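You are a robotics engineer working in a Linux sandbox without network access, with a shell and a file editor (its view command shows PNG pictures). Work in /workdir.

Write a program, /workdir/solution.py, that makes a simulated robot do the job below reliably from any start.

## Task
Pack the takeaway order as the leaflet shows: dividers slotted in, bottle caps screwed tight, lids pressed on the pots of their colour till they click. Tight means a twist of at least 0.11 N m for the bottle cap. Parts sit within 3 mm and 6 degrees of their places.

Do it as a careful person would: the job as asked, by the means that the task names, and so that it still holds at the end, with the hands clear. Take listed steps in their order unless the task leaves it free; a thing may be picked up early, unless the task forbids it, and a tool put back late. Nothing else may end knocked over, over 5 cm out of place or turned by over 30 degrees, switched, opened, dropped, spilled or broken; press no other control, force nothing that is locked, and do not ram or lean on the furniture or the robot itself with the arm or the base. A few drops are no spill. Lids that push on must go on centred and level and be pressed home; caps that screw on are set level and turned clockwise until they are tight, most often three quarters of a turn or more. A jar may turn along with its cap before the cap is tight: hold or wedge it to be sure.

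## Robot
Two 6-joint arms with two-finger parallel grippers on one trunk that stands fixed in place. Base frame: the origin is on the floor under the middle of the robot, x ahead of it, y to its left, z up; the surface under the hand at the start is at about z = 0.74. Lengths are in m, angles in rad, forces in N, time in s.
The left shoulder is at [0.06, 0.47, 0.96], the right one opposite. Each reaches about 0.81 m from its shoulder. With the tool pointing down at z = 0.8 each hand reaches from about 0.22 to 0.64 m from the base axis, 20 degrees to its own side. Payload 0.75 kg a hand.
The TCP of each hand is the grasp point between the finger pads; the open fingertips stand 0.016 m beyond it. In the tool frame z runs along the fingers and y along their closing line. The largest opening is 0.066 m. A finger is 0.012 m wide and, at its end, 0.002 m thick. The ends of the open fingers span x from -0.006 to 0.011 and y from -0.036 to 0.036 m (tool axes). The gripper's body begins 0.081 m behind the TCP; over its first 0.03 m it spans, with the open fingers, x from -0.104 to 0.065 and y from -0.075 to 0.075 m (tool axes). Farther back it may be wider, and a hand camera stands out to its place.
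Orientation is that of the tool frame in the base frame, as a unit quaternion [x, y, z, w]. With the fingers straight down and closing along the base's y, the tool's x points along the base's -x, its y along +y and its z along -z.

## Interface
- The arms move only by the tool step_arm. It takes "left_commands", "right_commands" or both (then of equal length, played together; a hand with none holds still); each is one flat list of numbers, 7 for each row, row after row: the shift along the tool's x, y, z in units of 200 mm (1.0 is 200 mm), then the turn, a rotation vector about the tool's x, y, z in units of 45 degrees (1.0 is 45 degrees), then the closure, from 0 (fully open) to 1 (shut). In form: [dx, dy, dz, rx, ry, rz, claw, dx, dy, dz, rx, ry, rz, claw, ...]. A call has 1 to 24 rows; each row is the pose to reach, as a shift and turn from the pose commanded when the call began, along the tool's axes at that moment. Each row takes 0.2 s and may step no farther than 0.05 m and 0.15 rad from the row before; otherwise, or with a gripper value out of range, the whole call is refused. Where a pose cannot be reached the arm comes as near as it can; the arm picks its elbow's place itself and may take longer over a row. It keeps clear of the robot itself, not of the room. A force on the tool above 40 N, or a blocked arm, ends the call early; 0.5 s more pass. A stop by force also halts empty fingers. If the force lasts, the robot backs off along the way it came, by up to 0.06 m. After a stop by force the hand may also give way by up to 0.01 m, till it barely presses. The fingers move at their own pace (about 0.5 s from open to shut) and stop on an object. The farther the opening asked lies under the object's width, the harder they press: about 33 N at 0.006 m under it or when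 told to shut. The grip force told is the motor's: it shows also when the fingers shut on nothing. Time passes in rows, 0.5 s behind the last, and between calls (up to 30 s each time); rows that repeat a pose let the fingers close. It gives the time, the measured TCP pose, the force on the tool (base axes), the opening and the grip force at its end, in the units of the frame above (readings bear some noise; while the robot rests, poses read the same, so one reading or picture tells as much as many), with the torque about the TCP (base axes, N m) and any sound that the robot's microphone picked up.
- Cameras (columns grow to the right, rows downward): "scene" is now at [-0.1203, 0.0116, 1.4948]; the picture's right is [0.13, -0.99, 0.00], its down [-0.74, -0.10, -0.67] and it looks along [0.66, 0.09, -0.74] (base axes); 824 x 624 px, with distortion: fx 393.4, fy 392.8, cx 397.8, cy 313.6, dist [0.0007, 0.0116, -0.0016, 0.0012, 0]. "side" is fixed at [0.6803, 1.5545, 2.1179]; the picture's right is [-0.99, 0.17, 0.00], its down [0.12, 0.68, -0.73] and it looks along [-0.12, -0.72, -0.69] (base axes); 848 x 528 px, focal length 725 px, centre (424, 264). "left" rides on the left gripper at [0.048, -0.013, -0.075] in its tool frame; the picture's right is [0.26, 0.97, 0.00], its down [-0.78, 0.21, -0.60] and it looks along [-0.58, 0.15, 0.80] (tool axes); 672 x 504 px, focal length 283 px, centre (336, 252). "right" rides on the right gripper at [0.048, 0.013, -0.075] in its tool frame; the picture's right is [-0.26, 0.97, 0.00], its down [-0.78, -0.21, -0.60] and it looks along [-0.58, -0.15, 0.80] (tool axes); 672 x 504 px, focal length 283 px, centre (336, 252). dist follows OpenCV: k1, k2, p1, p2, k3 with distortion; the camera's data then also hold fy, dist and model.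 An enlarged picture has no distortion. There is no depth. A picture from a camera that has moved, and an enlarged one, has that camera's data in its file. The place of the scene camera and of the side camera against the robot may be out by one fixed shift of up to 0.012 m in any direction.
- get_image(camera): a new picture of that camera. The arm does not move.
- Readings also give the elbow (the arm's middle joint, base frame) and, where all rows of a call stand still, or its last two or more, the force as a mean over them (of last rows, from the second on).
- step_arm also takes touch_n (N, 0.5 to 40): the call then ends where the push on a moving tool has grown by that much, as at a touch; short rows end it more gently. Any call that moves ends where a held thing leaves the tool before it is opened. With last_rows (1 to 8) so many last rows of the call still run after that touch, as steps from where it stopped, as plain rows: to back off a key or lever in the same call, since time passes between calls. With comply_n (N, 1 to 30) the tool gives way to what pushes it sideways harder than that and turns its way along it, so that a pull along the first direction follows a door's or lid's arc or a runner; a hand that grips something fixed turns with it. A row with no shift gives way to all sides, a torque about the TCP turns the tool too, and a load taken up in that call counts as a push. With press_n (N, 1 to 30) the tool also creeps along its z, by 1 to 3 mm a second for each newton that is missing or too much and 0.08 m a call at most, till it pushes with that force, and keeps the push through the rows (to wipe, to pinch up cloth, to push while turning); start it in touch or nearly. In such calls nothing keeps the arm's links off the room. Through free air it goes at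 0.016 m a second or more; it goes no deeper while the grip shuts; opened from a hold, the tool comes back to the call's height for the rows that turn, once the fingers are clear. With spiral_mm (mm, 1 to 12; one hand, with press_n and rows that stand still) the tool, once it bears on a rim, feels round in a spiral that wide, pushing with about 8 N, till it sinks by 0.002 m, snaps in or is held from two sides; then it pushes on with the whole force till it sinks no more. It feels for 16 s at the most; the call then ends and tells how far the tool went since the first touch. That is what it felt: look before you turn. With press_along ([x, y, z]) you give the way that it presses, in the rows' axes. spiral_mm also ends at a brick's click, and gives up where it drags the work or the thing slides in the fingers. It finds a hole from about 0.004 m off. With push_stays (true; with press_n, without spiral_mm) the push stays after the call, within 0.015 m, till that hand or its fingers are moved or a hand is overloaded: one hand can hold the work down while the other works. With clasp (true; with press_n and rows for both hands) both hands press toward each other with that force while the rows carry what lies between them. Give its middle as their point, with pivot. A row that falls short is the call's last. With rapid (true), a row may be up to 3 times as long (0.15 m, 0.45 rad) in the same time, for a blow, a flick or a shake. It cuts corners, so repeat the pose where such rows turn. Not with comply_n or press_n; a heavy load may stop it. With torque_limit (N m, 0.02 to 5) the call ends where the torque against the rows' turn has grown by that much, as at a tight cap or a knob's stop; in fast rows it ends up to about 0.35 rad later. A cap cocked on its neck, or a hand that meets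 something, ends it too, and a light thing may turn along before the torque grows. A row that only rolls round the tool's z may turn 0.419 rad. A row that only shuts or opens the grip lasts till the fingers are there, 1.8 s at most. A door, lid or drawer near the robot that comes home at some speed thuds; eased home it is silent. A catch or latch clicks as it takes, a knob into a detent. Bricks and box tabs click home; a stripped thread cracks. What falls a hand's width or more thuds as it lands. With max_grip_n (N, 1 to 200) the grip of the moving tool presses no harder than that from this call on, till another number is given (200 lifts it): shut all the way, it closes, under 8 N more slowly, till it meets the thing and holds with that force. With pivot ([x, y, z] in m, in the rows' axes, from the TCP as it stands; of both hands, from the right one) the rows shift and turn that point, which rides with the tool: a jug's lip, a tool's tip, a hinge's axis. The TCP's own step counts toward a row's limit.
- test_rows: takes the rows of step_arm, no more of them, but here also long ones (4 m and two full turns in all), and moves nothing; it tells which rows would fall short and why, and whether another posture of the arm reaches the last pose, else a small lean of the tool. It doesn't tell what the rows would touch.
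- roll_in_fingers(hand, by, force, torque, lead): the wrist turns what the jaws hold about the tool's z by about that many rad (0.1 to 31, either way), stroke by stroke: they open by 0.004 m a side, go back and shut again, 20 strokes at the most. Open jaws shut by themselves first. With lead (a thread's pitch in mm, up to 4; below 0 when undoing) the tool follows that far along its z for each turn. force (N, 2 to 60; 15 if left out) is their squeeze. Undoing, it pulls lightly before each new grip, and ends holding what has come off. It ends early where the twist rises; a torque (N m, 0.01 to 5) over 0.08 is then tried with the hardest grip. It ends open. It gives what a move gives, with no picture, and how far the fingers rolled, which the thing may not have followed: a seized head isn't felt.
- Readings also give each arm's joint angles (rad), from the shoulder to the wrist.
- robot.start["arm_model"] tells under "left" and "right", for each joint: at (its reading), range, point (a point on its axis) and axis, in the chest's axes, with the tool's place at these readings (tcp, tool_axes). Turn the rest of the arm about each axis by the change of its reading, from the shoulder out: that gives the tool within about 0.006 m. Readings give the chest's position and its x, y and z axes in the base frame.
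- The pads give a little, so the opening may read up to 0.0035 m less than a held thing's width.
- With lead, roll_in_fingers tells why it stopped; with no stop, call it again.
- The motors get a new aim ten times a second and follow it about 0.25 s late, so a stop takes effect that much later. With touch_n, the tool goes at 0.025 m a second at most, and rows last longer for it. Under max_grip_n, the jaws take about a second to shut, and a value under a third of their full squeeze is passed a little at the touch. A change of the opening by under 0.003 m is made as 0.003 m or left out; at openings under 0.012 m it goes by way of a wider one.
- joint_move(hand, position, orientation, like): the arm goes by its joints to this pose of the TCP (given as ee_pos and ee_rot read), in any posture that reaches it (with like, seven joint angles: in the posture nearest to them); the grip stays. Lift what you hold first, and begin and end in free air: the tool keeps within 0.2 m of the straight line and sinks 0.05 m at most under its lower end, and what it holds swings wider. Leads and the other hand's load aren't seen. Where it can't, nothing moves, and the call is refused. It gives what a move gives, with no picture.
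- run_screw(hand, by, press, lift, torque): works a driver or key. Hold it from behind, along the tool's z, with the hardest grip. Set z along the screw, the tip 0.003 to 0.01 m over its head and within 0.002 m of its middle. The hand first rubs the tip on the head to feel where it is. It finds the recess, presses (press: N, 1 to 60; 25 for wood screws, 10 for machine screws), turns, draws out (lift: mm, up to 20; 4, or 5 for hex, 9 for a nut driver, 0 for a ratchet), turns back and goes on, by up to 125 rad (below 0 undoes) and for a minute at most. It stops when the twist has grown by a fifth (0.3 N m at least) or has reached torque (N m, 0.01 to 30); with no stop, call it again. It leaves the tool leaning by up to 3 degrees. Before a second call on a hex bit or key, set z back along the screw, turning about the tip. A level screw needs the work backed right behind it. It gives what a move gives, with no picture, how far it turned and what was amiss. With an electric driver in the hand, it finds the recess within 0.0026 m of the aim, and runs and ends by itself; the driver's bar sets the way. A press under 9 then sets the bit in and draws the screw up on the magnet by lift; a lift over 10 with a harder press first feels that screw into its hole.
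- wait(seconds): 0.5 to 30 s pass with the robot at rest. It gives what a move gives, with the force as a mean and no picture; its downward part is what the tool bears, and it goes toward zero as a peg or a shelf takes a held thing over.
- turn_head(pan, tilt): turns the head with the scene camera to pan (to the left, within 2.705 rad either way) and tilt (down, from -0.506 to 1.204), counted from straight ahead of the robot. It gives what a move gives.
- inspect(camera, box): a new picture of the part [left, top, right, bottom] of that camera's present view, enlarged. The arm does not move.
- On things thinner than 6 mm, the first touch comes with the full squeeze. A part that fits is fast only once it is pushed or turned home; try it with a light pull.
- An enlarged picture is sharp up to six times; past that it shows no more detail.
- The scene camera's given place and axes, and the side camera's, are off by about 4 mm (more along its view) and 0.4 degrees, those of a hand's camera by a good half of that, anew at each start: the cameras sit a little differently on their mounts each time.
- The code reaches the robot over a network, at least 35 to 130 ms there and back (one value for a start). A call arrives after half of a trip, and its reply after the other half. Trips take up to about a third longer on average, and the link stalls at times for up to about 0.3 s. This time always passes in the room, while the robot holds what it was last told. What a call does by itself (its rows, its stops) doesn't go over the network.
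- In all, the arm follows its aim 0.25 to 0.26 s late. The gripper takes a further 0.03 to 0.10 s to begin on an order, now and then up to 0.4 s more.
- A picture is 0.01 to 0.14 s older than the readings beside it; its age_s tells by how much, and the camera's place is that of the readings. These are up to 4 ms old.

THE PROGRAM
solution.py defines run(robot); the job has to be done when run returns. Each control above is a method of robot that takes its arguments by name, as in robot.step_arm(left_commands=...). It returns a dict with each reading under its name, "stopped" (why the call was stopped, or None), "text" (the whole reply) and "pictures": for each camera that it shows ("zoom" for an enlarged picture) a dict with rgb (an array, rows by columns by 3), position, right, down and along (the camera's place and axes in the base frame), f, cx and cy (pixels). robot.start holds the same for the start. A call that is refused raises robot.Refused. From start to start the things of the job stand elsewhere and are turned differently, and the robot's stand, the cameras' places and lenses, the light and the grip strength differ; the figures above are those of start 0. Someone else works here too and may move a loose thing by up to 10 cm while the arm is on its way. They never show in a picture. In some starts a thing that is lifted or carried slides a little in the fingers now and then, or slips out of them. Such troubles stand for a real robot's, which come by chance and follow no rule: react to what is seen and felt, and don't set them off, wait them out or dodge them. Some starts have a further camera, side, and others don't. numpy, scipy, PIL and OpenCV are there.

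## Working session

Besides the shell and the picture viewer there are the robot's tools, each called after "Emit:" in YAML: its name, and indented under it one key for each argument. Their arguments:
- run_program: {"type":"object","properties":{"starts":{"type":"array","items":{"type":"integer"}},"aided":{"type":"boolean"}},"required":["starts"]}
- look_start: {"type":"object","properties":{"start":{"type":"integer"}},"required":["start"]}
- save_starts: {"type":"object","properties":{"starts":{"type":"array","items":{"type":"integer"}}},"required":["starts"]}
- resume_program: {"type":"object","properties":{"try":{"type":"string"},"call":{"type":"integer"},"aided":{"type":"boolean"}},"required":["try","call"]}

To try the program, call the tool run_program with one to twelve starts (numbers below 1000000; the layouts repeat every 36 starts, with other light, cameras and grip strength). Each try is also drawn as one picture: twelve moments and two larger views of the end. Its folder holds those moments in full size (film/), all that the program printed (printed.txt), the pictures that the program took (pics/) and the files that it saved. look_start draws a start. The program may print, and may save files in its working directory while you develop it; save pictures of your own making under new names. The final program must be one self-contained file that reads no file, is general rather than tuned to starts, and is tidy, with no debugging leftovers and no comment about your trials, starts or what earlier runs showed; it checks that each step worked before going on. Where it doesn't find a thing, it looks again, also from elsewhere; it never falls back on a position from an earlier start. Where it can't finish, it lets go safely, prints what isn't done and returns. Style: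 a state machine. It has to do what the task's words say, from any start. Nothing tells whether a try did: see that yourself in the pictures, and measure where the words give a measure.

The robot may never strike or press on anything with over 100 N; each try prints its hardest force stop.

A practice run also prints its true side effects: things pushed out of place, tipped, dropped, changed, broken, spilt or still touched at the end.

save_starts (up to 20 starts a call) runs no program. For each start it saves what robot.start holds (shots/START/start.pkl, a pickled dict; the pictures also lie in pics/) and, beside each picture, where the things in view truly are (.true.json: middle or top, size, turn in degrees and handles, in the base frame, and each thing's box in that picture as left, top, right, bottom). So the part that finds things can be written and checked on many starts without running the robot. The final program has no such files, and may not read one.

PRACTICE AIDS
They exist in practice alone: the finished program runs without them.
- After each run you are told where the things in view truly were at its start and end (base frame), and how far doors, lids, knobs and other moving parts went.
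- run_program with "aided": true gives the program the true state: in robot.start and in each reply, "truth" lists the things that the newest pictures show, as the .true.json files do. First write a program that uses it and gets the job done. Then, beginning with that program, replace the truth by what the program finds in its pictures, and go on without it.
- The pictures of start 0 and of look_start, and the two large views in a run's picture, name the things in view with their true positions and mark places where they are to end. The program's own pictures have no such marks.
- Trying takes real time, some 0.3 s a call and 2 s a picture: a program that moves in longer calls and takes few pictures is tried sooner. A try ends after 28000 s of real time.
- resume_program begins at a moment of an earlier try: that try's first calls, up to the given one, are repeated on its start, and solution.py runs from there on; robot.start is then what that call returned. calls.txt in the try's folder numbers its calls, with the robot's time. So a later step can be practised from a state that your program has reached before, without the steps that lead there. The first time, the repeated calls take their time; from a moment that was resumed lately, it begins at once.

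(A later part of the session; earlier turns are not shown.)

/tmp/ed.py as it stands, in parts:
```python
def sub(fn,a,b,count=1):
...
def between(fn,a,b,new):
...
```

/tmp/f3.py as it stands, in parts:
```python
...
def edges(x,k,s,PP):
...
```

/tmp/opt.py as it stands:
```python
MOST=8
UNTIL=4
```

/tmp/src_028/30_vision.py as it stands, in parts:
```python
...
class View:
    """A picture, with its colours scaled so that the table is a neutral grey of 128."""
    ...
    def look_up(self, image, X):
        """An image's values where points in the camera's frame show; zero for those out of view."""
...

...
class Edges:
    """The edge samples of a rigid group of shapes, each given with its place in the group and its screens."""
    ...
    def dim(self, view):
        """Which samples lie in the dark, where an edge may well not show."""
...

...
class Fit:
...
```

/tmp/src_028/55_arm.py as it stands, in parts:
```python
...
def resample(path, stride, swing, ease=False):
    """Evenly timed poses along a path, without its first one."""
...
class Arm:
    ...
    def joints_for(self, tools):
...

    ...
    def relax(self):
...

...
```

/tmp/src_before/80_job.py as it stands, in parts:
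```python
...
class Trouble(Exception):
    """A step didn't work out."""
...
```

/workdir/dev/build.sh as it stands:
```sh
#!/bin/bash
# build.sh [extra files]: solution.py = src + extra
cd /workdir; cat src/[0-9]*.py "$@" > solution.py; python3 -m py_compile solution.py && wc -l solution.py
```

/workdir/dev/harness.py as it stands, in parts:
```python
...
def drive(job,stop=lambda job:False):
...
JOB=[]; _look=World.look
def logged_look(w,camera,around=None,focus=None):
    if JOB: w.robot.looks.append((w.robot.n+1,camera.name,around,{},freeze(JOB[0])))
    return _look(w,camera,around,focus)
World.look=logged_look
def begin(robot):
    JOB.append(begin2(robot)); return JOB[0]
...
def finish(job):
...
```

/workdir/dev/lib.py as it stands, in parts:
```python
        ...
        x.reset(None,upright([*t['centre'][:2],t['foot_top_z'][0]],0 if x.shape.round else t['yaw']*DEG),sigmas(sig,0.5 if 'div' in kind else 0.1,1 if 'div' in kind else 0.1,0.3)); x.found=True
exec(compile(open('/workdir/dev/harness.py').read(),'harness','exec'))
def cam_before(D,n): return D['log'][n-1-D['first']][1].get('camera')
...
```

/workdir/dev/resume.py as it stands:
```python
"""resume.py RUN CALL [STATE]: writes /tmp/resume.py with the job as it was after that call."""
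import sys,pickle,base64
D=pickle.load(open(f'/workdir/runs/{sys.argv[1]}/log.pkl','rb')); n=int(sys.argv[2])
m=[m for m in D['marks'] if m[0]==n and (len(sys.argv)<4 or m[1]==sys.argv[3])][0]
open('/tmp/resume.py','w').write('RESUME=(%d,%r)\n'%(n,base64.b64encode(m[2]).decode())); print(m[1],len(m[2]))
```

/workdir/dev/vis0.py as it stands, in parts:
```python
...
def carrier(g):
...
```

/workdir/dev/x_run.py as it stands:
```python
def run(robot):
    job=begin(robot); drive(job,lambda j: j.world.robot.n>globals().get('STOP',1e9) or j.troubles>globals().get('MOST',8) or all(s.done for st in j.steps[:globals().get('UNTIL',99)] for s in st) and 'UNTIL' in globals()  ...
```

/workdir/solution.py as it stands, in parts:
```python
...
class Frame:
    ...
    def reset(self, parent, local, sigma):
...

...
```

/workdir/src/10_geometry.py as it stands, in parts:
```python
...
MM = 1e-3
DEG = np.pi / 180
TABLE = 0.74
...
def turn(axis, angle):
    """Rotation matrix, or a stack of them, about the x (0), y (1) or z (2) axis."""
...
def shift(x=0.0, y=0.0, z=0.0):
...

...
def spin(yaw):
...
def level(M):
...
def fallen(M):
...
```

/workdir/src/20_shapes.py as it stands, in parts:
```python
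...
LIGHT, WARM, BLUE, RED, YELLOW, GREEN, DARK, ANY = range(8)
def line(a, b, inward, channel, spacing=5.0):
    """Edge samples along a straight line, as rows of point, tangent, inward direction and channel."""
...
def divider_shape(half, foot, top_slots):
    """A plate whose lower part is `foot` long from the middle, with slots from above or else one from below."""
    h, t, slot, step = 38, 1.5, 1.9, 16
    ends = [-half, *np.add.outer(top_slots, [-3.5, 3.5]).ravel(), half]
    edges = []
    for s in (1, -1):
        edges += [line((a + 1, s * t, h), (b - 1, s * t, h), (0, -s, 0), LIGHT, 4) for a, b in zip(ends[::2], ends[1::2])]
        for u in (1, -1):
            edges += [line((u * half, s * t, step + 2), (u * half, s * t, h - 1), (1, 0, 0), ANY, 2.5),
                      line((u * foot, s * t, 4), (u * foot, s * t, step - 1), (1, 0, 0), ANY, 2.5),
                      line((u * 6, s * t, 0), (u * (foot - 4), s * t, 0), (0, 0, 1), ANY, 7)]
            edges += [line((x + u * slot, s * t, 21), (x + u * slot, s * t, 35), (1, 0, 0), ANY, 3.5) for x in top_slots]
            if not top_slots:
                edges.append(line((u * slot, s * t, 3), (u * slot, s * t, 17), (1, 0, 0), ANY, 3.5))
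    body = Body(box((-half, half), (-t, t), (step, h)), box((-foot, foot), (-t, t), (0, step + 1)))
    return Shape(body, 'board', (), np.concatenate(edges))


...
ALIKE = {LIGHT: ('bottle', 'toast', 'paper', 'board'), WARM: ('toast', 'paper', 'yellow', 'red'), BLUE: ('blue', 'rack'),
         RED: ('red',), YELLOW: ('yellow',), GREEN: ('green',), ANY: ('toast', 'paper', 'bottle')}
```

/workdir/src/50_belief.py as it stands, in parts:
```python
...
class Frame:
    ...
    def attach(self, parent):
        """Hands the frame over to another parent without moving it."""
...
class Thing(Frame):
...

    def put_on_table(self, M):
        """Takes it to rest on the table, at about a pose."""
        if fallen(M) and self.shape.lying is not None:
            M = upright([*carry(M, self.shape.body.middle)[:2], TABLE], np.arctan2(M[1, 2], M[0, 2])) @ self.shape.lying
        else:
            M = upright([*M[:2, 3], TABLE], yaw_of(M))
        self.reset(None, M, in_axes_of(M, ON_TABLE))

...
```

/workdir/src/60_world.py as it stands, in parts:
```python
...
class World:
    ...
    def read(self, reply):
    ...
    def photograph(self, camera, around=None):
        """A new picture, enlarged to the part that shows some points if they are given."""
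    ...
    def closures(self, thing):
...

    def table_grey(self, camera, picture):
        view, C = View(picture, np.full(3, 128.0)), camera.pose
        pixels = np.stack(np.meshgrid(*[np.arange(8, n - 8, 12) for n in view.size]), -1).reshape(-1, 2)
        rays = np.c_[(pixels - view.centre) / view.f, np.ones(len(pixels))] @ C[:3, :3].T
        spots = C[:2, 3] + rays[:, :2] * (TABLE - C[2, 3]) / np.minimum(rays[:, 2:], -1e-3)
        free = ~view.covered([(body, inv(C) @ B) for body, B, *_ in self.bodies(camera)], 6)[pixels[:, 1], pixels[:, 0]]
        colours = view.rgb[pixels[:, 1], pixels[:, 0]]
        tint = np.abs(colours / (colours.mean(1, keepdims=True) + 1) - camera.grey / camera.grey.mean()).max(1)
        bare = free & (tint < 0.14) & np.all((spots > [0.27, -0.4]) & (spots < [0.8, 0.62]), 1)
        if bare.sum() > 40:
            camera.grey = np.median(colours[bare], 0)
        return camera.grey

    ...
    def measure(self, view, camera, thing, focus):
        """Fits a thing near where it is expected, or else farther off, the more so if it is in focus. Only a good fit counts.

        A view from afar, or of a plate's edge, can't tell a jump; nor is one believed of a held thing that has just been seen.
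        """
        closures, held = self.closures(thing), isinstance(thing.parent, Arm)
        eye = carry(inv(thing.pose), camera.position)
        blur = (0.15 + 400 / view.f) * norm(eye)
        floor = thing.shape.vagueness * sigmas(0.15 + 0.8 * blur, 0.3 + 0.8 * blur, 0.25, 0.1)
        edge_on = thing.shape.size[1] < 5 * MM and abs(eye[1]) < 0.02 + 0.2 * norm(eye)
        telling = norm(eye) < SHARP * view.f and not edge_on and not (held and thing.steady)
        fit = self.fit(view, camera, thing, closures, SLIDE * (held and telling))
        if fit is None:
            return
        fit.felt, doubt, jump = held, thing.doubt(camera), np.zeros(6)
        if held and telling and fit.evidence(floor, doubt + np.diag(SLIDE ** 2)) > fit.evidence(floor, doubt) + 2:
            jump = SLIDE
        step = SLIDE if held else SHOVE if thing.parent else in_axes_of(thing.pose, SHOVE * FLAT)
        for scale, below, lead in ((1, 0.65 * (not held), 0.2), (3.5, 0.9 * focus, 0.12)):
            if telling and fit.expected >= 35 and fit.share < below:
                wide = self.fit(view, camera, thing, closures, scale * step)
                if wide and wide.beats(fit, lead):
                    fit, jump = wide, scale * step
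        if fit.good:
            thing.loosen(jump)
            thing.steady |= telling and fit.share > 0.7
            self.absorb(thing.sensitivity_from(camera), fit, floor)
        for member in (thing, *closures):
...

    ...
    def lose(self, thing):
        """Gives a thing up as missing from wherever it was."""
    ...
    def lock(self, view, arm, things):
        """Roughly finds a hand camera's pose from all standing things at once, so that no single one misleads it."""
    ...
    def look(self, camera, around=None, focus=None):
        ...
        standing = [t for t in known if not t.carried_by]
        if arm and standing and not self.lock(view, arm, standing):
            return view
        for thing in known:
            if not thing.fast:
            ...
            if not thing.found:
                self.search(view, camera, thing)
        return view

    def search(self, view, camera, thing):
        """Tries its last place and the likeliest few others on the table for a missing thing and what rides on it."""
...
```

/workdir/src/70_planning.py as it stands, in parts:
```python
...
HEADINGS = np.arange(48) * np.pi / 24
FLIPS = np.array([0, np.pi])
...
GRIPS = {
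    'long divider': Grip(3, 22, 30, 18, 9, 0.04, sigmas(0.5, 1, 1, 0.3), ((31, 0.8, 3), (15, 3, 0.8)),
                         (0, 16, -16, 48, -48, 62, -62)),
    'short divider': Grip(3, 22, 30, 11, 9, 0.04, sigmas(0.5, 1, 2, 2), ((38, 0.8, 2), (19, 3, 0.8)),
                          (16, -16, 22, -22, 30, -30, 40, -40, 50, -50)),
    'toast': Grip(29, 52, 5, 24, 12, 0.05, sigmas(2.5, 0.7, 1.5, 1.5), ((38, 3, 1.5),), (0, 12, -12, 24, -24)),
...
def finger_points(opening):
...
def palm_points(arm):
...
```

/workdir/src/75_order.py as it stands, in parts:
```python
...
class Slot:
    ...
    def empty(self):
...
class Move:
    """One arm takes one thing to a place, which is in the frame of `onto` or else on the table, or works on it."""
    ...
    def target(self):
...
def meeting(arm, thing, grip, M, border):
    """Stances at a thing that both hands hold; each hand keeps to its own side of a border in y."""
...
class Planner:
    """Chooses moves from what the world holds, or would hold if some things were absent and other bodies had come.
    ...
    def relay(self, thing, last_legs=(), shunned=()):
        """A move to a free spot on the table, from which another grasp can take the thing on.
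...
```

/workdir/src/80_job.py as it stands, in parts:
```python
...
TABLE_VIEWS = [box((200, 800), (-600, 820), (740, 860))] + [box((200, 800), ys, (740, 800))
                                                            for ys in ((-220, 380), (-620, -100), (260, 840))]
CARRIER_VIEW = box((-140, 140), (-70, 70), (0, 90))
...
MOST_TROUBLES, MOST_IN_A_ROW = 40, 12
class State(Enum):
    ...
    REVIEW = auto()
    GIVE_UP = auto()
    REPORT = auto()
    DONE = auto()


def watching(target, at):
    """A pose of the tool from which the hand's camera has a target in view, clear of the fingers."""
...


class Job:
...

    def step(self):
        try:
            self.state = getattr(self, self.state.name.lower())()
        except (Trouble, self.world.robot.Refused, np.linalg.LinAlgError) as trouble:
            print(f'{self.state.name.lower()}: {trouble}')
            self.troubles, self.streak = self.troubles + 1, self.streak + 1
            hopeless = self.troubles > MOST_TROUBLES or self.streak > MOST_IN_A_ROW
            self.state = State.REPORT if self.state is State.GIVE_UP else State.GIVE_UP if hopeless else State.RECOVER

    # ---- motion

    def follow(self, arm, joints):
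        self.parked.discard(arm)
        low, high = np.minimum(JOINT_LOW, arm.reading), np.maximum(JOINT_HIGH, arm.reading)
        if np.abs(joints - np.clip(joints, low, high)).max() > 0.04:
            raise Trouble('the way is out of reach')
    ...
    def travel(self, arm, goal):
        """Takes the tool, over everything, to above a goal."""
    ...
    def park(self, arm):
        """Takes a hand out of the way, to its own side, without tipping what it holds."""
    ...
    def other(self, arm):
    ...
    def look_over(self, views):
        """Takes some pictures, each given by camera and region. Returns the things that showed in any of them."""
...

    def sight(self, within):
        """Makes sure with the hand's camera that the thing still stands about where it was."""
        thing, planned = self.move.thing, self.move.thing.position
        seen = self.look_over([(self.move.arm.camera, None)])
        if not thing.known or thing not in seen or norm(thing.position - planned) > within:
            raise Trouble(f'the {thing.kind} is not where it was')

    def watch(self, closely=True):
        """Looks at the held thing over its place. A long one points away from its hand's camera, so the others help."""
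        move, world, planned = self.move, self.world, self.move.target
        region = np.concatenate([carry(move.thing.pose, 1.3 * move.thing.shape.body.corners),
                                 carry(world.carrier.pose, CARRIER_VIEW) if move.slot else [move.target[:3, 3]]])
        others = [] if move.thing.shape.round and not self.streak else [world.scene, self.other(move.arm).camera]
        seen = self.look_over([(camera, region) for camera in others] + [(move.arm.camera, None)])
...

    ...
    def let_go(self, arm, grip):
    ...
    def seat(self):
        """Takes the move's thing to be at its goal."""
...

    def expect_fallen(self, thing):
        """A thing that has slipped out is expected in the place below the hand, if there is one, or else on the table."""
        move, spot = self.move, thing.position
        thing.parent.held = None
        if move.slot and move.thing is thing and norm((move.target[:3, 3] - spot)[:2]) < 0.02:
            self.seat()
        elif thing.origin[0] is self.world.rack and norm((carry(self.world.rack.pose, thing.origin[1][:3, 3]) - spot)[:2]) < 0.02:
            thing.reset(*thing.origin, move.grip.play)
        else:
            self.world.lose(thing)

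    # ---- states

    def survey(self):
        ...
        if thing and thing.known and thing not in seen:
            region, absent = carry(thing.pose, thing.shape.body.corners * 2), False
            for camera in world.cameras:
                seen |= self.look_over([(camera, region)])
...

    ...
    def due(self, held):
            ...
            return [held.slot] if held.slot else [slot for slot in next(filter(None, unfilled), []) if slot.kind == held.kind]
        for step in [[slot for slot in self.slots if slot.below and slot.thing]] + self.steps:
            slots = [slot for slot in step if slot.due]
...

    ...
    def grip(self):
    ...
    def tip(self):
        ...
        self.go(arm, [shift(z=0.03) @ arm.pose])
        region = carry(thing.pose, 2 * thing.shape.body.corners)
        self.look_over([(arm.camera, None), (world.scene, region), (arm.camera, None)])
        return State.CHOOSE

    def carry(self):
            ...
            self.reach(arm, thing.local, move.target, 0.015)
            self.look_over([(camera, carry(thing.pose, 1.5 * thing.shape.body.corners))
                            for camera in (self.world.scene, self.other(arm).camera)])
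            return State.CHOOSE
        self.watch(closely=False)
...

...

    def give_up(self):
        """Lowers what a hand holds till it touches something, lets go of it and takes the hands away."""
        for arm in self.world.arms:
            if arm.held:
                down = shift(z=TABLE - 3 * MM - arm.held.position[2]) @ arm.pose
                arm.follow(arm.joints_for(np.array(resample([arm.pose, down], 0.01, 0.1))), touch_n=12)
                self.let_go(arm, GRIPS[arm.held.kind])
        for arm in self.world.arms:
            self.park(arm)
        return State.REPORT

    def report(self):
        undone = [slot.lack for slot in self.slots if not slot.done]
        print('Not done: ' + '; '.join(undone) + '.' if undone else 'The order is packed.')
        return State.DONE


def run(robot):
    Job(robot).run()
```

View /workdir/runs/029_start18/film.png

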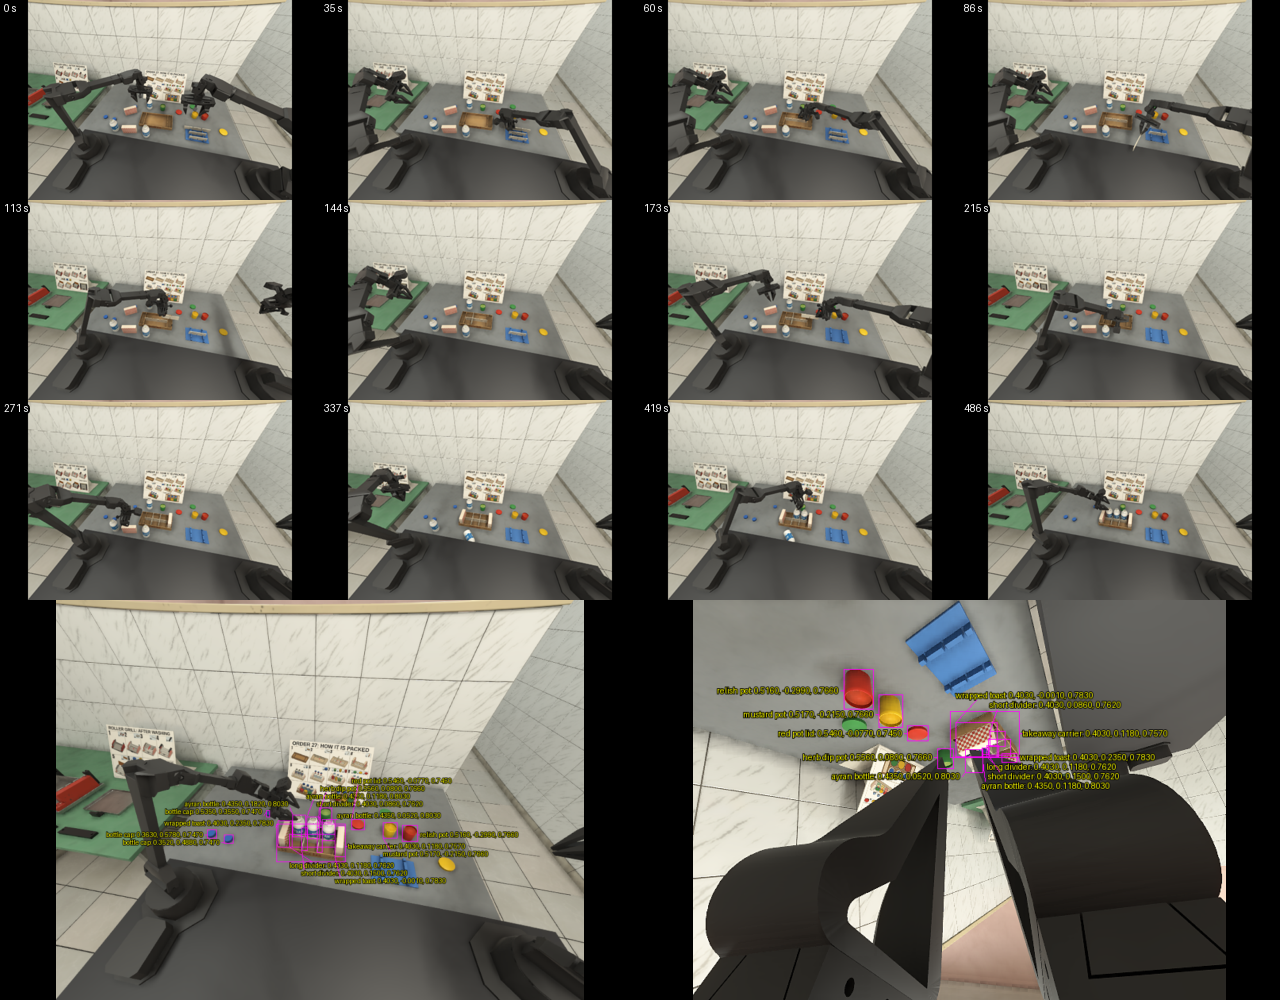

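```bash
cd /workdir; export OMP_NUM_THREADS=1 OPENBLAS_NUM_THREADS=1; cp -r src /tmp/src_029; python3 - <<'E'
exec(open('/tmp/ed.py').read())
w='src/60_world.py'
sub(w,'''        if arm and standing and not self.lock(view, arm, standing):
            return view
''','''        if arm and standing and not self.lock(view, arm, standing):
            return
''')
sub(w,'''                self.search(view, camera, thing)
        return view
''','''                self.search(view, camera, thing)
''')
sub(w,'''    def table_grey(self''','''    def in_view(self, camera, thing):
        """Whether enough of a thing should show to a camera."""
        group = self.group(camera, [thing, *self.closures(thing)])
        return len(Edges(camera.lens, group, inv(camera.pose) @ thing.pose)) >= 24

    def table_grey(self''')
j='src/80_job.py'
between(j,'''    def sight(self, within):''','''    def watch(self''','''    def sight(self, within):
        """Makes sure that the thing still stands about where it was. Where the hand's camera can't, the others help."""
        world, arm, thing, planned = self.world, self.move.arm, self.move.thing, self.move.thing.position
        others = [] if world.in_view(arm.camera, thing) else [world.scene, self.other(arm).camera]
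        seen = self.look_over([(arm.camera, None)] + [(camera, thing.region(2)) for camera in others])
        if not thing.known or thing not in seen or norm(thing.position - planned) > within:
            raise Trouble(f'the {thing.kind} is not where it was')

''')
sub('src/50_belief.py','''    def put_on_table(self''','''    def region(self, scale):
        """Points round it, for an enlarged picture."""
        return carry(self.pose, scale * self.shape.body.corners)

    def put_on_table(self''')
sub(j,'''        region = np.concatenate([carry(move.thing.pose, 1.3 * move.thing.shape.body.corners),
                                 carry(world.carrier.pose, CARRIER_VIEW) if move.slot else [move.target[:3, 3]]])
''','''        place = carry(world.carrier.pose, CARRIER_VIEW) if move.slot else [move.target[:3, 3]]
        region = np.concatenate([move.thing.region(1.3), place])
''')
sub(j,'''            region, absent = carry(thing.pose, thing.shape.body.corners * 2), False
''','''            region, absent = thing.region(2), False
''')
sub(j,'''        region = carry(thing.pose, 2 * thing.shape.body.corners)
        self.look_over([(arm.camera, None), (world.scene, region), (arm.camera, None)])
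''','''        self.look_over([(arm.camera, None), (world.scene, thing.region(2)), (arm.camera, None)])
''')
sub(j,'''            self.look_over([(camera, carry(thing.pose, 1.5 * thing.shape.body.corners))
                            for camera in (self.world.scene, self.other(arm).camera)])
''','''            self.look_over([(camera, thing.region(1.5)) for camera in (self.world.scene, self.other(arm).camera)])
''')
between(j,'''    def step(self):''','''    # ---- motion''','''    def step(self):
        try:
            self.state = getattr(self, self.state.name.lower())()
        except Exception as trouble:
            print(f'{self.state.name.lower()}: {trouble}')
            self.state = self.after_trouble()

    def after_trouble(self):
        """Whatever has gone wrong, the job goes on while there is hope, and else ends with the hands empty."""
        self.troubles, self.streak = self.troubles + 1, self.streak + 1
        if self.state in (State.GIVE_UP, State.LET_DOWN, State.REPORT):
            return State(self.state.value + 1)
        return State.GIVE_UP if self.troubles > MOST_TROUBLES or self.streak > MOST_IN_A_ROW else State.RECOVER

''')
sub(j,'''    GIVE_UP = auto()
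''','''    GIVE_UP = auto()
    LET_DOWN = auto()
''')
between(j,'''    def give_up(self):''','''    def report(self):''','''    def give_up(self):
        """Takes what a hand still holds to above a free spot on the table."""
        for arm in self.world.arms:
            arm.relax()
            if arm.held and not arm.grips:
                self.expect_fallen(arm.held)
        planner = Planner(self.world)
        move = planner.relay(planner.holder.held) if planner.holder else Move(np.inf)
        if np.isfinite(move.cost):
            self.travel(move.arm, move.target @ move.grasp)
        return State.LET_DOWN

    def let_down(self):
        """Lowers what a hand holds to the table or onto what is in the way, lets go of it and takes the hands away."""
        for arm in self.world.arms:
            if arm.held:
                down = shift(z=TABLE - 1 * MM - arm.held.region(1)[:, 2].min()) @ arm.pose
                arm.follow(arm.joints_for(np.array(resample([arm.pose, down], 0.01, 0.1))), touch_n=20)
                arm.held.attach(None)
                self.let_go(arm, GRIPS[arm.held.kind])
            else:
                arm.grip(arm.opening + 9 * MM)
        for arm in self.world.arms:
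            self.park(arm)
        return State.REPORT

''')
sub('dev/harness.py','''    return _look(w,camera,around,focus)
''','''    _look(w,camera,around,focus)
    if not JOB: return View(w.photograph(camera,around),camera.grey)
''')
E
awk 'length>120{print FILENAME":"FNR": "$0}' src/*.py
```

```text
src/10_geometry.py:158:             result[near] = ((enter < leave) & (enter < 1) & ((leave > 0) | np.broadcast_to(behind, len(X))[near, None])).any(1)
src/20_shapes.py:90:         edges += [line((a + 1, s * t, h), (b - 1, s * t, h), (0, -s, 0), LIGHT, 4) for a, b in zip(ends[::2], ends[1::2])]
src/20_shapes.py:95:             edges += [line((x + u * slot, s * t, 21), (x + u * slot, s * t, 35), (1, 0, 0), ANY, 3.5) for x in top_slots]
src/20_shapes.py:152: ALIKE = {LIGHT: ('bottle', 'toast', 'paper', 'board'), WARM: ('toast', 'paper', 'yellow', 'red'), BLUE: ('blue', 'rack'),
src/30_vision.py:52:                 'toast': ((r - g > 0.06) & (light > 115) | (r - b > 0.05) & (light > 190)) & (r - g < 0.5) & (g - b < 0.14),
src/30_vision.py:280:     return Fit(twist, weight, g[:6] - share * g[6] + weight @ start, int(len(edges) - 0.6 * (edges.dim(view) & ~ok).sum()),
src/30_vision.py:323:         """Of the probes that show the right colour, of those that show a wrong one, and of the halo that shows the right one."""
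src/30_vision.py:326:         return [self.view.look_up(*pair).mean(-1) for pair in ((self.right, probes), (self.wrong, probes), (self.right, halo))]
src/55_arm.py:161:         """Joint readings at which the wrist alone has put a frame in the tool straight above a goal, and turned like it."""
src/60_world.py:106:                 blends = np.array([other is not None and other.shape.colour in ALIKE.get(c, ()) for c in range(ANY + 1)])
src/60_world.py:153:         """Fits a thing near where it is expected, or else farther off, the more so if it is in focus. Only a good fit counts.
src/60_world.py:155:         A view from afar, or of a plate's edge, can't tell a jump; nor is one believed of a held thing that has just been seen.
src/60_world.py:288:         merit = np.concatenate([colours.merit(to_camera @ part, 0.6) for part in np.array_split(poses, 1 + len(poses) // 4000)])
src/70_planning.py:137:     R = turn(2, heading) @ first @ Rotation.from_rotvec(t * Rotation.from_matrix(first.T @ last).as_rotvec()).as_matrix()
src/70_planning.py:143:     """The poses, each drawn level towards the shoulder as far as the arm's length asks, and bent no more than the wrist can."""
src/75_order.py:187:             hand = carry(self.holder.pose, np.concatenate([finger_points(self.holder.opening), palm_points(self.holder)]))
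src/75_order.py:248:         effort = np.where((steps >= 4) & (HEADINGS < most + 1 * DEG), 0.5 * effort + count / np.maximum(steps, 1), np.inf)
src/75_order.py:322:         turned = spots[:, None, None] @ spin(HEADINGS[::4] if thing.shape.round and not fallen(rest) else FLIPS)[:, None]
src/80_job.py:214:         """Lowers the held thing towards a height, leaning on it a little if need be. Tells whether it got below another."""
src/80_job.py:227:         """Lines the held thing up just above an opening and lowers it through; where it catches, once more from there."""
src/80_job.py:269:         """A thing that has slipped out is expected in the place below the hand, if there is one, or else on the table."""
src/80_job.py:274:         elif thing.origin[0] is self.world.rack and norm((carry(self.world.rack.pose, thing.origin[1][:3, 3]) - spot)[:2]) < 0.02:
src/80_job.py:282:         """Looks over the table with the hands out of the way. A thing in trouble that doesn't show is given up as lost."""
src/80_job.py:287:         seen = self.look_over([(world.scene, region) for region in TABLE_VIEWS] + [(arm.camera, None) for arm in world.arms])
src/80_job.py:332:         """The slots to work on: those for what is in a hand, else what is begun, else those of the leaflet's present step."""
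src/80_job.py:335:             return [held.slot] if held.slot else [slot for slot in next(filter(None, unfilled), []) if slot.kind == held.kind]
```

```bash
cd /workdir; export OMP_NUM_THREADS=1 OPENBLAS_NUM_THREADS=1; python3 - <<'E'
exec(open('/tmp/ed.py').read())
g='src/10_geometry.py'
sub(g,'''            result[near] = ((enter < leave) & (enter < 1) & ((leave > 0) | np.broadcast_to(behind, len(X))[near, None])).any(1)
''','''            counts = (leave > 0) | np.broadcast_to(behind, len(X))[near, None]
            result[near] = ((enter < leave) & (enter < 1) & counts).any(1)
''')
s='src/20_shapes.py'
sub(s,'''        edges += [line((a + 1, s * t, h), (b - 1, s * t, h), (0, -s, 0), LIGHT, 4) for a, b in zip(ends[::2], ends[1::2])]
        for u in (1, -1):
            edges += [line((u * half, s * t, step + 2), (u * half, s * t, h - 1), (1, 0, 0), ANY, 2.5),
                      line((u * foot, s * t, 4), (u * foot, s * t, step - 1), (1, 0, 0), ANY, 2.5),
                      line((u * 6, s * t, 0), (u * (foot - 4), s * t, 0), (0, 0, 1), ANY, 7)]
            edges += [line((x + u * slot, s * t, 21), (x + u * slot, s * t, 35), (1, 0, 0), ANY, 3.5) for x in top_slots]
            if not top_slots:
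                edges.append(line((u * slot, s * t, 3), (u * slot, s * t, 17), (1, 0, 0), ANY, 3.5))
''','''        edges += [line((a + 1, y, h), (b - 1, y, h), (0, -y, 0), LIGHT, 4) for a, b in zip(ends[::2], ends[1::2])]
        for u in (1, -1):
            edges += [line((u * half, y, step + 2), (u * half, y, h - 1), (1, 0, 0), ANY, 2.5),
                      line((u * foot, y, 4), (u * foot, y, step - 1), (1, 0, 0), ANY, 2.5),
                      line((u * 6, y, 0), (u * (foot - 4), y, 0), (0, 0, 1), ANY, 7)]
            edges += [line((x + u * slot, y, 21), (x + u * slot, y, 35), (1, 0, 0), ANY, 3.5) for x in top_slots]
            if not top_slots:
                edges.append(line((u * slot, y, 3), (u * slot, y, 17), (1, 0, 0), ANY, 3.5))
''')
sub(s,'''    edges = []
    for s in (1, -1):
        edges += [line((a + 1''','''    edges = []
    for y in (t, -t):
        edges += [line((a + 1''')
between(s,"ALIKE = {","",'''ALIKE = {LIGHT: ('bottle', 'toast', 'paper', 'board'), WARM: ('toast', 'paper', 'yellow', 'red'),
         BLUE: ('blue', 'rack'), RED: ('red',), YELLOW: ('yellow',), GREEN: ('green',), DARK: (),
         ANY: ('toast', 'paper', 'bottle')}
''')
v='src/30_vision.py'
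sub(v,''' 'toast': ((r - g > 0.06) & (light > 115) | (r - b > 0.05) & (light > 190)) & (r - g < 0.5) & (g - b < 0.14),
''',''' 'toast': (((r - g > 0.06) & (light > 115) | (r - b > 0.05) & (light > 190))
                          & (r - g < 0.5) & (g - b < 0.14)),
''')
sub(v,'''    return Fit(twist, weight, g[:6] - share * g[6] + weight @ start, int(len(edges) - 0.6 * (edges.dim(view) & ~ok).sum()),
               int(ok.sum()), twist @ prior[:6, :6] @ twist)
''','''    pull, expected = g[:6] - share * g[6] + weight @ start, len(edges) - 0.6 * (edges.dim(view) & ~ok).sum()
    return Fit(twist, weight, pull, int(expected), int(ok.sum()), twist @ prior[:6, :6] @ twist)
''')
sub(v,'''"""Of the probes that show the right colour, of those that show a wrong one, and of the halo that shows the right one."""''','''"""Of the probes that show the right colour and a wrong one, and of the halo that shows the right one."""''')
sub(v,'''        return [self.view.look_up(*pair).mean(-1) for pair in ((self.right, probes), (self.wrong, probes), (self.right, halo))]
''','''        return [self.view.look_up(image, points).mean(-1)
                for image, points in ((self.right, probes), (self.wrong, probes), (self.right, halo))]
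''')
sub('src/55_arm.py','''"""Joint readings at which the wrist alone has put a frame in the tool straight above a goal, and turned like it."""''','''"""Joint readings at which the wrist alone has put a frame in the tool above a goal, and turned like it."""''')
w='src/60_world.py'
sub(w,'''np.array([other is not None and other.shape.colour in ALIKE.get(c, ()) for c in range(ANY + 1)])''','''np.array([other is not None and other.shape.colour in ALIKE[c] for c in sorted(ALIKE)])''')
between(w,'''        """Fits a thing near where it is expected''','''        closures, held''','''        """Fits a thing near where it is expected, or else farther off, the more so if it is in focus.

        Only a good fit counts. A view from afar, or of a plate's edge, can't tell a jump; nor is one believed
        of a held thing that has just been seen.
        """
''')
sub(w,'''        merit = np.concatenate([colours.merit(to_camera @ part, 0.6) for part in np.array_split(poses, 1 + len(poses) // 4000)])
''','''        batches = np.array_split(poses, 1 + len(poses) // 4000)
        merit = np.concatenate([colours.merit(to_camera @ batch, 0.6) for batch in batches])
''')
p='src/70_planning.py'
sub(p,'''    R = turn(2, heading) @ first @ Rotation.from_rotvec(t * Rotation.from_matrix(first.T @ last).as_rotvec()).as_matrix()
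''','''    tipping = Rotation.from_matrix(first.T @ last).as_rotvec()
    R = turn(2, heading) @ first @ Rotation.from_rotvec(t * tipping).as_matrix()
''')
sub(p,'''"""The poses, each drawn level towards the shoulder as far as the arm's length asks, and bent no more than the wrist can."""''','''"""The poses, drawn level towards the shoulder as far as the arm's length asks, and unbent as the wrist asks."""''')
o='src/75_order.py'
sub(o,'''            hand = carry(self.holder.pose, np.concatenate([finger_points(self.holder.opening), palm_points(self.holder)]))
            cost = meeting(arm, thing, grip, level(thing.pose), arm.side * ((arm.side * hand[:, 1]).max() + 4 * MM))
''','''            hand = np.concatenate([finger_points(self.holder.opening), palm_points(self.holder)])
            border = arm.side * ((arm.side * carry(self.holder.pose, hand)[:, 1]).max() + 4 * MM)
            cost = meeting(arm, thing, grip, level(thing.pose), border)
''')
sub(o,'''        effort = np.where((steps >= 4) & (HEADINGS < most + 1 * DEG), 0.5 * effort + count / np.maximum(steps, 1), np.inf)
''','''        useful = (steps >= 4) & (HEADINGS < most + 1 * DEG)
        effort = np.where(useful, 0.5 * effort + count / np.maximum(steps, 1), np.inf)
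''')
sub(o,'''        turned = spots[:, None, None] @ spin(HEADINGS[::4] if thing.shape.round and not fallen(rest) else FLIPS)[:, None]
''','''        turns = HEADINGS[::4] if thing.shape.round and not fallen(rest) else FLIPS
        turned = spots[:, None, None] @ spin(turns)[:, None]
''')
j='src/80_job.py'
sub(j,'''"""Lowers the held thing towards a height, leaning on it a little if need be. Tells whether it got below another."""''','''"""Lowers the held thing to a height, leaning on it a little if need be. Tells if it got below another."""''')
sub(j,'''"""Lines the held thing up just above an opening and lowers it through; where it catches, once more from there."""''','''"""Lines the held thing up just above an opening and lowers it through; if it catches, once more from there."""''')
between(j,'''    def expect_fallen(self''','''    # ---- states''','''    def expect_fallen(self, thing):
        """A thing that has slipped out is expected in the place below the hand, if any, or else on the table."""
        move, (parent, local) = self.move, thing.origin
        thing.parent.held = None
        if move and move.slot and move.thing is thing and norm((move.target - thing.pose)[:2, 3]) < 0.02:
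            self.seat()
        elif parent is self.world.rack and norm((parent.pose @ local - thing.pose)[:2, 3]) < 0.02:
            thing.reset(parent, local, GRIPS[thing.kind].play)
        else:
            self.world.lose(thing)

''')
sub(j,'''"""Looks over the table with the hands out of the way. A thing in trouble that doesn't show is given up as lost."""''','''"""Looks over the table with the hands out of the way. A thing in trouble that doesn't show counts as lost."""''')
sub(j,'''        seen = self.look_over([(world.scene, region) for region in TABLE_VIEWS] + [(arm.camera, None) for arm in world.arms])
''','''        seen = self.look_over([(world.scene, region) for region in TABLE_VIEWS])
        seen |= self.look_over([(arm.camera, None) for arm in world.arms])
''')
between(j,'''        """The slots to work on''','''        for step in [[slot for''','''        """The slots to work on: those for what is in a hand, else what is begun, else those of the present step."""
        if held and held.slot:
            return [held.slot]
        if held:
            unfilled = ([slot for slot in step if slot.due and not slot.thing] for step in self.steps)
            return [slot for slot in next(filter(None, unfilled), []) if slot.kind == held.kind]
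''')
sub(j,'''        if self.state in (State.GIVE_UP, State.LET_DOWN, State.REPORT):
            return State(self.state.value + 1)
        return State.GIVE_UP if self.troubles > MOST_TROUBLES or self.streak > MOST_IN_A_ROW else State.RECOVER
''','''        hopeless = self.troubles > MOST_TROUBLES or self.streak > MOST_IN_A_ROW
        return WINDING_UP.get(self.state, State.GIVE_UP if hopeless else State.RECOVER)
''')
sub(j,'''def watching(target''','''WINDING_UP = {State.GIVE_UP: State.LET_DOWN, State.LET_DOWN: State.REPORT, State.REPORT: State.DONE}


def watching(target''')
E
awk 'length>120{print FILENAME":"FNR": "$0}' src/*.py; dev/build.sh
python3 - <<'E'
import ast,re,collections
src=open('/workdir/solution.py').read(); tree=ast.parse(src)
words=collections.Counter(re.findall(r'[A-Za-z_][A-Za-z_0-9]*',re.sub(r'""".*?"""|#.*?$','',src,flags=re.S|re.M)))
for n in ast.walk(tree):
    if isinstance(n,(ast.FunctionDef,ast.ClassDef)) and words[n.name]<2: print('unused def',n.name)
    if isinstance(n,ast.Name) and isinstance(n.ctx,ast.Store) and words[n.id]<2: print('unused name',n.id,n.lineno)
    if isinstance(n,ast.Attribute) and isinstance(n.ctx,ast.Store) and words[n.attr]<2: print('unused attr',n.attr,n.lineno)
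for f in ast.walk(tree):
    if isinstance(f,ast.FunctionDef):
        st={n.id for n in ast.walk(f) if isinstance(n,ast.Name) and isinstance(n.ctx,ast.Store)}|{a.arg for a in f.args.args}
        ld={n.id for n in ast.walk(f) if isinstance(n,ast.Name) and isinstance(n.ctx,ast.Load)}
        if st-ld-{'_','self'}: print('unused local',f.name,st-ld-{'_','self'})
E
```

```text
2550 solution.py
unused def __len__
unused def survey
unused def arrange
unused def choose
unused def approach
unused def slant_in
unused def back_out
unused def screw
unused def press
unused def release
unused def check
unused def recover
unused def review
unused def give_up
unused def let_down
unused def report
```

```bash
cd /workdir; export OMP_NUM_THREADS=1 OPENBLAS_NUM_THREADS=1; python3 dev/resume.py 029_start18 333 SET; cat > /tmp/x_giveup.py <<'E'
def run(robot):
    job=begin(robot); job.state=State.GIVE_UP; drive(job); finish(job)
E
dev/build.sh dev/harness.py /tmp/x_giveup.py /tmp/resume.py
```

```text
SET 274105
2662 solution.py
```

Emit:
resume_program:
  try: "029_start18"
  call: 333
  aided: true

```text
start 18: the program ran to its end; ended at 497 s after 11 calls; force stops 0; side effects: none; picture: runs/030_start18/film.png
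truly, at the start (base frame, m): takeaway carrier middle [0.402, 0.116, 0.757], turned -88.0 degrees; long divider middle [0.375, -0.219, 0.766], turned -90.0 degrees; short divider middle [0.295, -0.219, 0.766], turned -90.0 degrees; short divider middle [0.335, -0.219, 0.766], turned -90.0 degrees; ayran bottle middle [0.265, 0.171, 0.8], turned 128.0 degrees; ayran bottle middle [0.557, 0.211, 0.8], turned 126.0 degrees; ayran bottle middle [0.268, 0.431, 0.8], turned -164.0 degrees; relish pot middle [0.516, -0.299, 0.766], turned -88.0 degrees; mustard pot middle [0.517, -0.215, 0.766], turned -55.0 degrees; herb dip pot middle [0.556, 0.08, 0.766], turned -99.0 degrees; wrapped toast middle [0.453, 0.365, 0.78], turned 122.0 degrees; wrapped toast middle [0.266, 0.305, 0.78], turned -79.0 degrees; bottle cap middle [0.535, 0.355, 0.747], turned 94.0 degrees; bottle cap middle [0.352, 0.488, 0.747], turned -138.0 degrees; bottle cap middle [0.363, 0.578, 0.747], turned -13.0 degrees; red pot lid middle [0.546, -0.077, 0.745], turned -43.0 degrees
truly, at the end (base frame, m): takeaway carrier middle [0.403, 0.118, 0.757], turned -90.0 degrees; long divider middle [0.403, 0.118, 0.762], turned 90.0 degrees; short divider middle [0.403, 0.15, 0.762], turned 0.0 degrees; short divider middle [0.403, 0.086, 0.762], turned 180.0 degrees; ayran bottle middle [0.608, 0.006, 0.8], turned 132.0 degrees; ayran bottle middle [0.435, 0.052, 0.803], turned 50.0 degrees; ayran bottle middle [0.435, 0.118, 0.803], turned 145.0 degrees; relish pot middle [0.516, -0.299, 0.766], turned -88.0 degrees; mustard pot middle [0.517, -0.215, 0.766], turned -55.0 degrees; herb dip pot middle [0.556, 0.08, 0.766], turned -99.0 degrees; wrapped toast middle [0.403, -0.001, 0.783], turned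 -179.0 degrees; wrapped toast middle [0.403, 0.235, 0.783], turned -1.0 degrees; bottle cap middle [0.535, 0.355, 0.747], turned 94.0 degrees; bottle cap middle [0.352, 0.488, 0.747], turned -138.0 degrees; bottle cap middle [0.363, 0.578, 0.747], turned -13.0 degrees; red pot lid middle [0.546, -0.077, 0.745], turned -43.0 degrees
Not done: a bottle is not in; a cap is not in; a cap is not in; a cap is not in; a red pot is not in; a yellow pot is not in; a green pot is not in; a red lid is not in; a yellow lid is not in; a green lid is not in.
calls 344 clock 496.9 done 7
```

```bash
cd /workdir; printf 'MOST=10\n' > /tmp/opt.py; dev/build.sh dev/harness.py dev/x_run.py /tmp/opt.py; cp -r src /tmp/src_031
```

```text
2662 solution.py
```

Emit:
run_program:
  starts: [159,54,116,111]
  aided: true

```text
start 159: the program ran to its end; ended at 1259 s after 1001 calls; force stops 0; side effects: none; picture: runs/031_start159/film.png
truly, at the start (base frame, m): takeaway carrier middle [0.476, -0.064, 0.757], turned 179.0 degrees; long divider middle [0.391, -0.296, 0.766], turned -95.0 degrees; short divider middle [0.311, -0.289, 0.766], turned -95.0 degrees; short divider middle [0.351, -0.292, 0.766], turned -95.0 degrees; ayran bottle middle [0.578, 0.365, 0.8], turned 121.0 degrees; ayran bottle middle [0.644, 0.114, 0.8], turned 126.0 degrees; ayran bottle middle [0.48, 0.324, 0.8], turned -171.0 degrees; relish pot middle [0.557, -0.402, 0.766], turned 105.0 degrees; mustard pot middle [0.566, -0.225, 0.766], turned -103.0 degrees; herb dip pot middle [0.599, -0.303, 0.766], turned -90.0 degrees; wrapped toast middle [0.342, 0.217, 0.78], turned -16.0 degrees; wrapped toast middle [0.331, 0.438, 0.78], turned 42.0 degrees; bottle cap middle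 [0.564, 0.236, 0.747], turned 34.0 degrees; bottle cap middle [0.604, 0.526, 0.747], turned -3.0 degrees; bottle cap middle [0.461, 0.468, 0.747], turned -37.0 degrees; red pot lid middle [0.485, -0.206, 0.745], turned -80.0 degrees
truly, at the end (base frame, m): takeaway carrier middle [0.475, -0.079, 0.757], turned 179.0 degrees; long divider middle [0.474, -0.079, 0.762], turned 179.0 degrees; short divider middle [0.506, -0.08, 0.762], turned 89.0 degrees; short divider middle [0.441, -0.078, 0.762], turned -87.0 degrees; ayran bottle middle [0.476, -0.047, 0.803], turned -15.0 degrees; ayran bottle middle [0.542, -0.048, 0.803], turned 92.0 degrees; ayran bottle middle [0.41, -0.045, 0.803], turned 178.0 degrees; relish pot middle [0.41, -0.109, 0.769], turned 57.0 degrees; mustard pot middle [0.474, -0.112, 0.769], turned -82.0 degrees; herb dip pot middle [0.539, -0.112, 0.769], turned -63.0 degrees; wrapped toast middle [0.591, -0.081, 0.783], turned -91.0 degrees; wrapped toast middle [0.358, -0.076, 0.783], turned -91.0 degrees; bottle cap middle [0.542, -0.048, 0.859], turned 130.0 degrees; bottle cap middle [0.476, -0.047, 0.859], turned 36.0 degrees; bottle cap middle [0.41, -0.045, 0.859], turned 41.0 degrees; red pot lid middle [0.41, -0.109, 0.793], turned -121.0 degrees
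The order is packed.
true lr1.0 sr1.6/y4 sr1.6 tt1.0 tt1.0 be0.7 be0.7 be1.5 cp0.7/z-5 cp0.7/z-5 cp1.5/z-5 rt1.5 yt0.7 gt0.8 rd1.5
calls 1001 clock 1255.9 done 17

start 54: the program ran to its end; ended at 1144 s after 850 calls; force stops 0; side effects: none; picture: runs/031_start54/film.png
truly, at the start (base frame, m): takeaway carrier middle [0.402, 0.116, 0.757], turned -88.0 degrees; long divider middle [0.375, -0.219, 0.766], turned -90.0 degrees; short divider middle [0.295, -0.219, 0.766], turned -90.0 degrees; short divider middle [0.335, -0.219, 0.766], turned -90.0 degrees; ayran bottle middle [0.265, 0.171, 0.8], turned 128.0 degrees; ayran bottle middle [0.557, 0.211, 0.8], turned 126.0 degrees; ayran bottle middle [0.268, 0.431, 0.8], turned -164.0 degrees; relish pot middle [0.516, -0.299, 0.766], turned -88.0 degrees; mustard pot middle [0.517, -0.215, 0.766], turned -55.0 degrees; herb dip pot middle [0.556, 0.08, 0.766], turned -99.0 degrees; wrapped toast middle [0.453, 0.365, 0.78], turned 122.0 degrees; wrapped toast middle [0.266, 0.305, 0.78], turned -79.0 degrees; bottle cap middle [0.535, 0.355, 0.747], turned 94.0 degrees; bottle cap middle [0.352, 0.488, 0.747], turned -138.0 degrees; bottle cap middle [0.363, 0.578, 0.747], turned -13.0 degrees; red pot lid middle [0.546, -0.077, 0.745], turned -43.0 degrees
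truly, at the end (base frame, m): takeaway carrier middle [0.406, 0.116, 0.757], turned -90.0 degrees; long divider middle [0.406, 0.117, 0.762], turned 90.0 degrees; short divider middle [0.406, 0.149, 0.762], turned 0.0 degrees; short divider middle [0.406, 0.084, 0.762], turned 180.0 degrees; ayran bottle middle [0.439, 0.117, 0.803], turned 105.0 degrees; ayran bottle middle [0.438, 0.051, 0.803], turned 66.0 degrees; ayran bottle middle [0.438, 0.181, 0.803], turned 113.0 degrees; relish pot middle [0.375, 0.183, 0.769], turned -133.0 degrees; mustard pot middle [0.374, 0.117, 0.769], turned -11.0 degrees; herb dip pot middle [0.373, 0.051, 0.769], turned -93.0 degrees; wrapped toast middle [0.405, 0.0, 0.783], turned 179.0 degrees; wrapped toast middle [0.406, 0.233, 0.783], turned -1.0 degrees; bottle cap middle [0.438, 0.051, 0.859], turned -151.0 degrees; bottle cap middle [0.439, 0.117, 0.859], turned -13.0 degrees; bottle cap middle [0.438, 0.181, 0.859], turned 104.0 degrees; red pot lid middle [0.375, 0.183, 0.793], turned -77.0 degrees
approach: the cap is not where it was
The order is packed.
true lr1.0 sr0.5 sr0.5 tt0.0 tt1.4 be0.5 be1.1 be0.5 cp0.5/z-5 cp1.1/z-5 cp0.5/z-5 rt2.5 yt1.1 gt0.5 rd2.5
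calls 850 clock 1141.8 done 17

start 116: the program ran to its end; ended at 1426 s after 1086 calls; force stops 0; side effects: none; picture: runs/031_start116/film.png
truly, at the start (base frame, m): takeaway carrier middle [0.484, 0.068, 0.757], turned 15.0 degrees; long divider middle [0.459, -0.156, 0.766], turned -72.0 degrees; short divider middle [0.383, -0.181, 0.766], turned -72.0 degrees; short divider middle [0.421, -0.168, 0.766], turned -72.0 degrees; ayran bottle middle [0.616, 0.314, 0.8], turned -104.0 degrees; ayran bottle middle [0.524, 0.486, 0.8], turned -141.0 degrees; ayran bottle middle [0.608, 0.225, 0.8], turned -154.0 degrees; relish pot middle [0.611, -0.45, 0.766], turned -180.0 degrees; mustard pot middle [0.761, -0.364, 0.766], turned -131.0 degrees; herb dip pot middle [0.627, -0.196, 0.766], turned 173.0 degrees; wrapped toast middle [0.373, 0.333, 0.78], turned -27.0 degrees; wrapped toast middle [0.78, 0.373, 0.78], turned -112.0 degrees; bottle cap middle [0.479, 0.225, 0.747], turned -122.0 degrees; bottle cap middle [0.474, 0.406, 0.747], turned 179.0 degrees; bottle cap middle [0.485, 0.309, 0.747], turned 98.0 degrees; red pot lid middle [0.598, -0.119, 0.745], turned 179.0 degrees
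truly, at the end (base frame, m): takeaway carrier middle [0.479, 0.079, 0.757], turned 15.0 degrees; long divider middle [0.479, 0.079, 0.762], turned -165.0 degrees; short divider middle [0.447, 0.07, 0.762], turned -76.0 degrees; short divider middle [0.511, 0.087, 0.762], turned -80.0 degrees; ayran bottle middle [0.487, 0.046, 0.803], turned -132.0 degrees; ayran bottle middle [0.549, 0.063, 0.803], turned 161.0 degrees; ayran bottle middle [0.424, 0.03, 0.803], turned 171.0 degrees; relish pot middle [0.533, 0.127, 0.769], turned -74.0 degrees; mustard pot middle [0.47, 0.109, 0.769], turned -49.0 degrees; herb dip pot middle [0.406, 0.094, 0.769], turned 144.0 degrees; wrapped toast middle [0.591, 0.108, 0.783], turned 105.0 degrees; wrapped toast middle [0.366, 0.049, 0.783], turned 104.0 degrees; bottle cap middle [0.549, 0.063, 0.859], turned 32.0 degrees; bottle cap middle [0.424, 0.03, 0.859], turned -84.0 degrees; bottle cap middle [0.487, 0.046, 0.859], turned -132.0 degrees; red pot lid middle [0.533, 0.127, 0.793], turned -142.0 degrees
approach: the green pot is not where it was
choose: no hand can get at the short divider
choose: no hand can get at the short divider
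choose: no hand can get at the short divider
choose: no hand can get at the short divider
Not done: a short divider is off its place.
true lr0.0 sr0.7/y-5 sr0.8 tt1.6 tt0.3 be1.9 be1.7 be1.0 cp1.9/z-5 cp1.7/z-5 cp1.0/z-5 rt0.4 yt1.5 gt1.9 rd0.4
calls 1086 clock 1388.8 done 16

start 111: the program ran to its end; ended at 1427 s after 1068 calls; force stops 0; side effects: none; picture: runs/031_start111/film.png
truly, at the start (base frame, m): takeaway carrier middle [0.498, 0.028, 0.757], turned -90.0 degrees; long divider middle [0.332, -0.189, 0.766], turned -98.0 degrees; short divider middle [0.253, -0.178, 0.766], turned -98.0 degrees; short divider middle [0.293, -0.183, 0.766], turned -98.0 degrees; ayran bottle middle [0.499, 0.389, 0.8], turned -86.0 degrees; ayran bottle middle [0.42, 0.488, 0.8], turned 65.0 degrees; ayran bottle middle [0.386, 0.347, 0.8], turned -77.0 degrees; relish pot middle [0.478, -0.338, 0.766], turned -89.0 degrees; mustard pot middle [0.529, -0.22, 0.766], turned 69.0 degrees; herb dip pot middle [0.347, -0.438, 0.766], turned -1.0 degrees; wrapped toast middle [0.284, 0.335, 0.78], turned 86.0 degrees; wrapped toast middle [0.646, 0.464, 0.78], turned 51.0 degrees; bottle cap middle [0.376, 0.173, 0.747], turned -108.0 degrees; bottle cap middle [0.357, 0.033, 0.747], turned 96.0 degrees; bottle cap middle [0.244, 0.528, 0.747], turned 62.0 degrees; red pot lid middle [0.425, -0.259, 0.745], turned -79.0 degrees
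truly, at the end (base frame, m): takeaway carrier middle [0.495, 0.033, 0.757], turned -91.0 degrees; long divider middle [0.495, 0.034, 0.762], turned 89.0 degrees; short divider middle [0.495, 0.001, 0.762], turned -1.0 degrees; short divider middle [0.495, 0.066, 0.762], turned -2.0 degrees; ayran bottle middle [0.527, -0.032, 0.803], turned -144.0 degrees; ayran bottle middle [0.527, 0.032, 0.803], turned -29.0 degrees; ayran bottle middle [0.527, 0.099, 0.803], turned -159.0 degrees; relish pot middle [0.464, 0.099, 0.769], turned -18.0 degrees; mustard pot middle [0.463, 0.033, 0.769], turned 88.0 degrees; herb dip pot middle [0.462, -0.031, 0.769], turned 64.0 degrees; wrapped toast middle [0.493, -0.083, 0.783], turned -1.0 degrees; wrapped toast middle [0.495, 0.15, 0.783], turned -1.0 degrees; bottle cap middle [0.527, -0.032, 0.859], turned -54.0 degrees; bottle cap middle [0.527, 0.032, 0.859], turned -141.0 degrees; bottle cap middle [0.527, 0.099, 0.859], turned -76.0 degrees; red pot lid middle [0.464, 0.099, 0.793], turned 5.0 degrees
The order is packed.
true lr1.0 sr0.8 sr0.8 tt2.0 tt1.0 be2.3 be0.7 be0.8 cp2.3/z-5 cp0.7/z-5 cp0.8/z-5 rt0.6 yt0.8 gt0.8 rd0.6
calls 1068 clock 1424.6 done 17
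```

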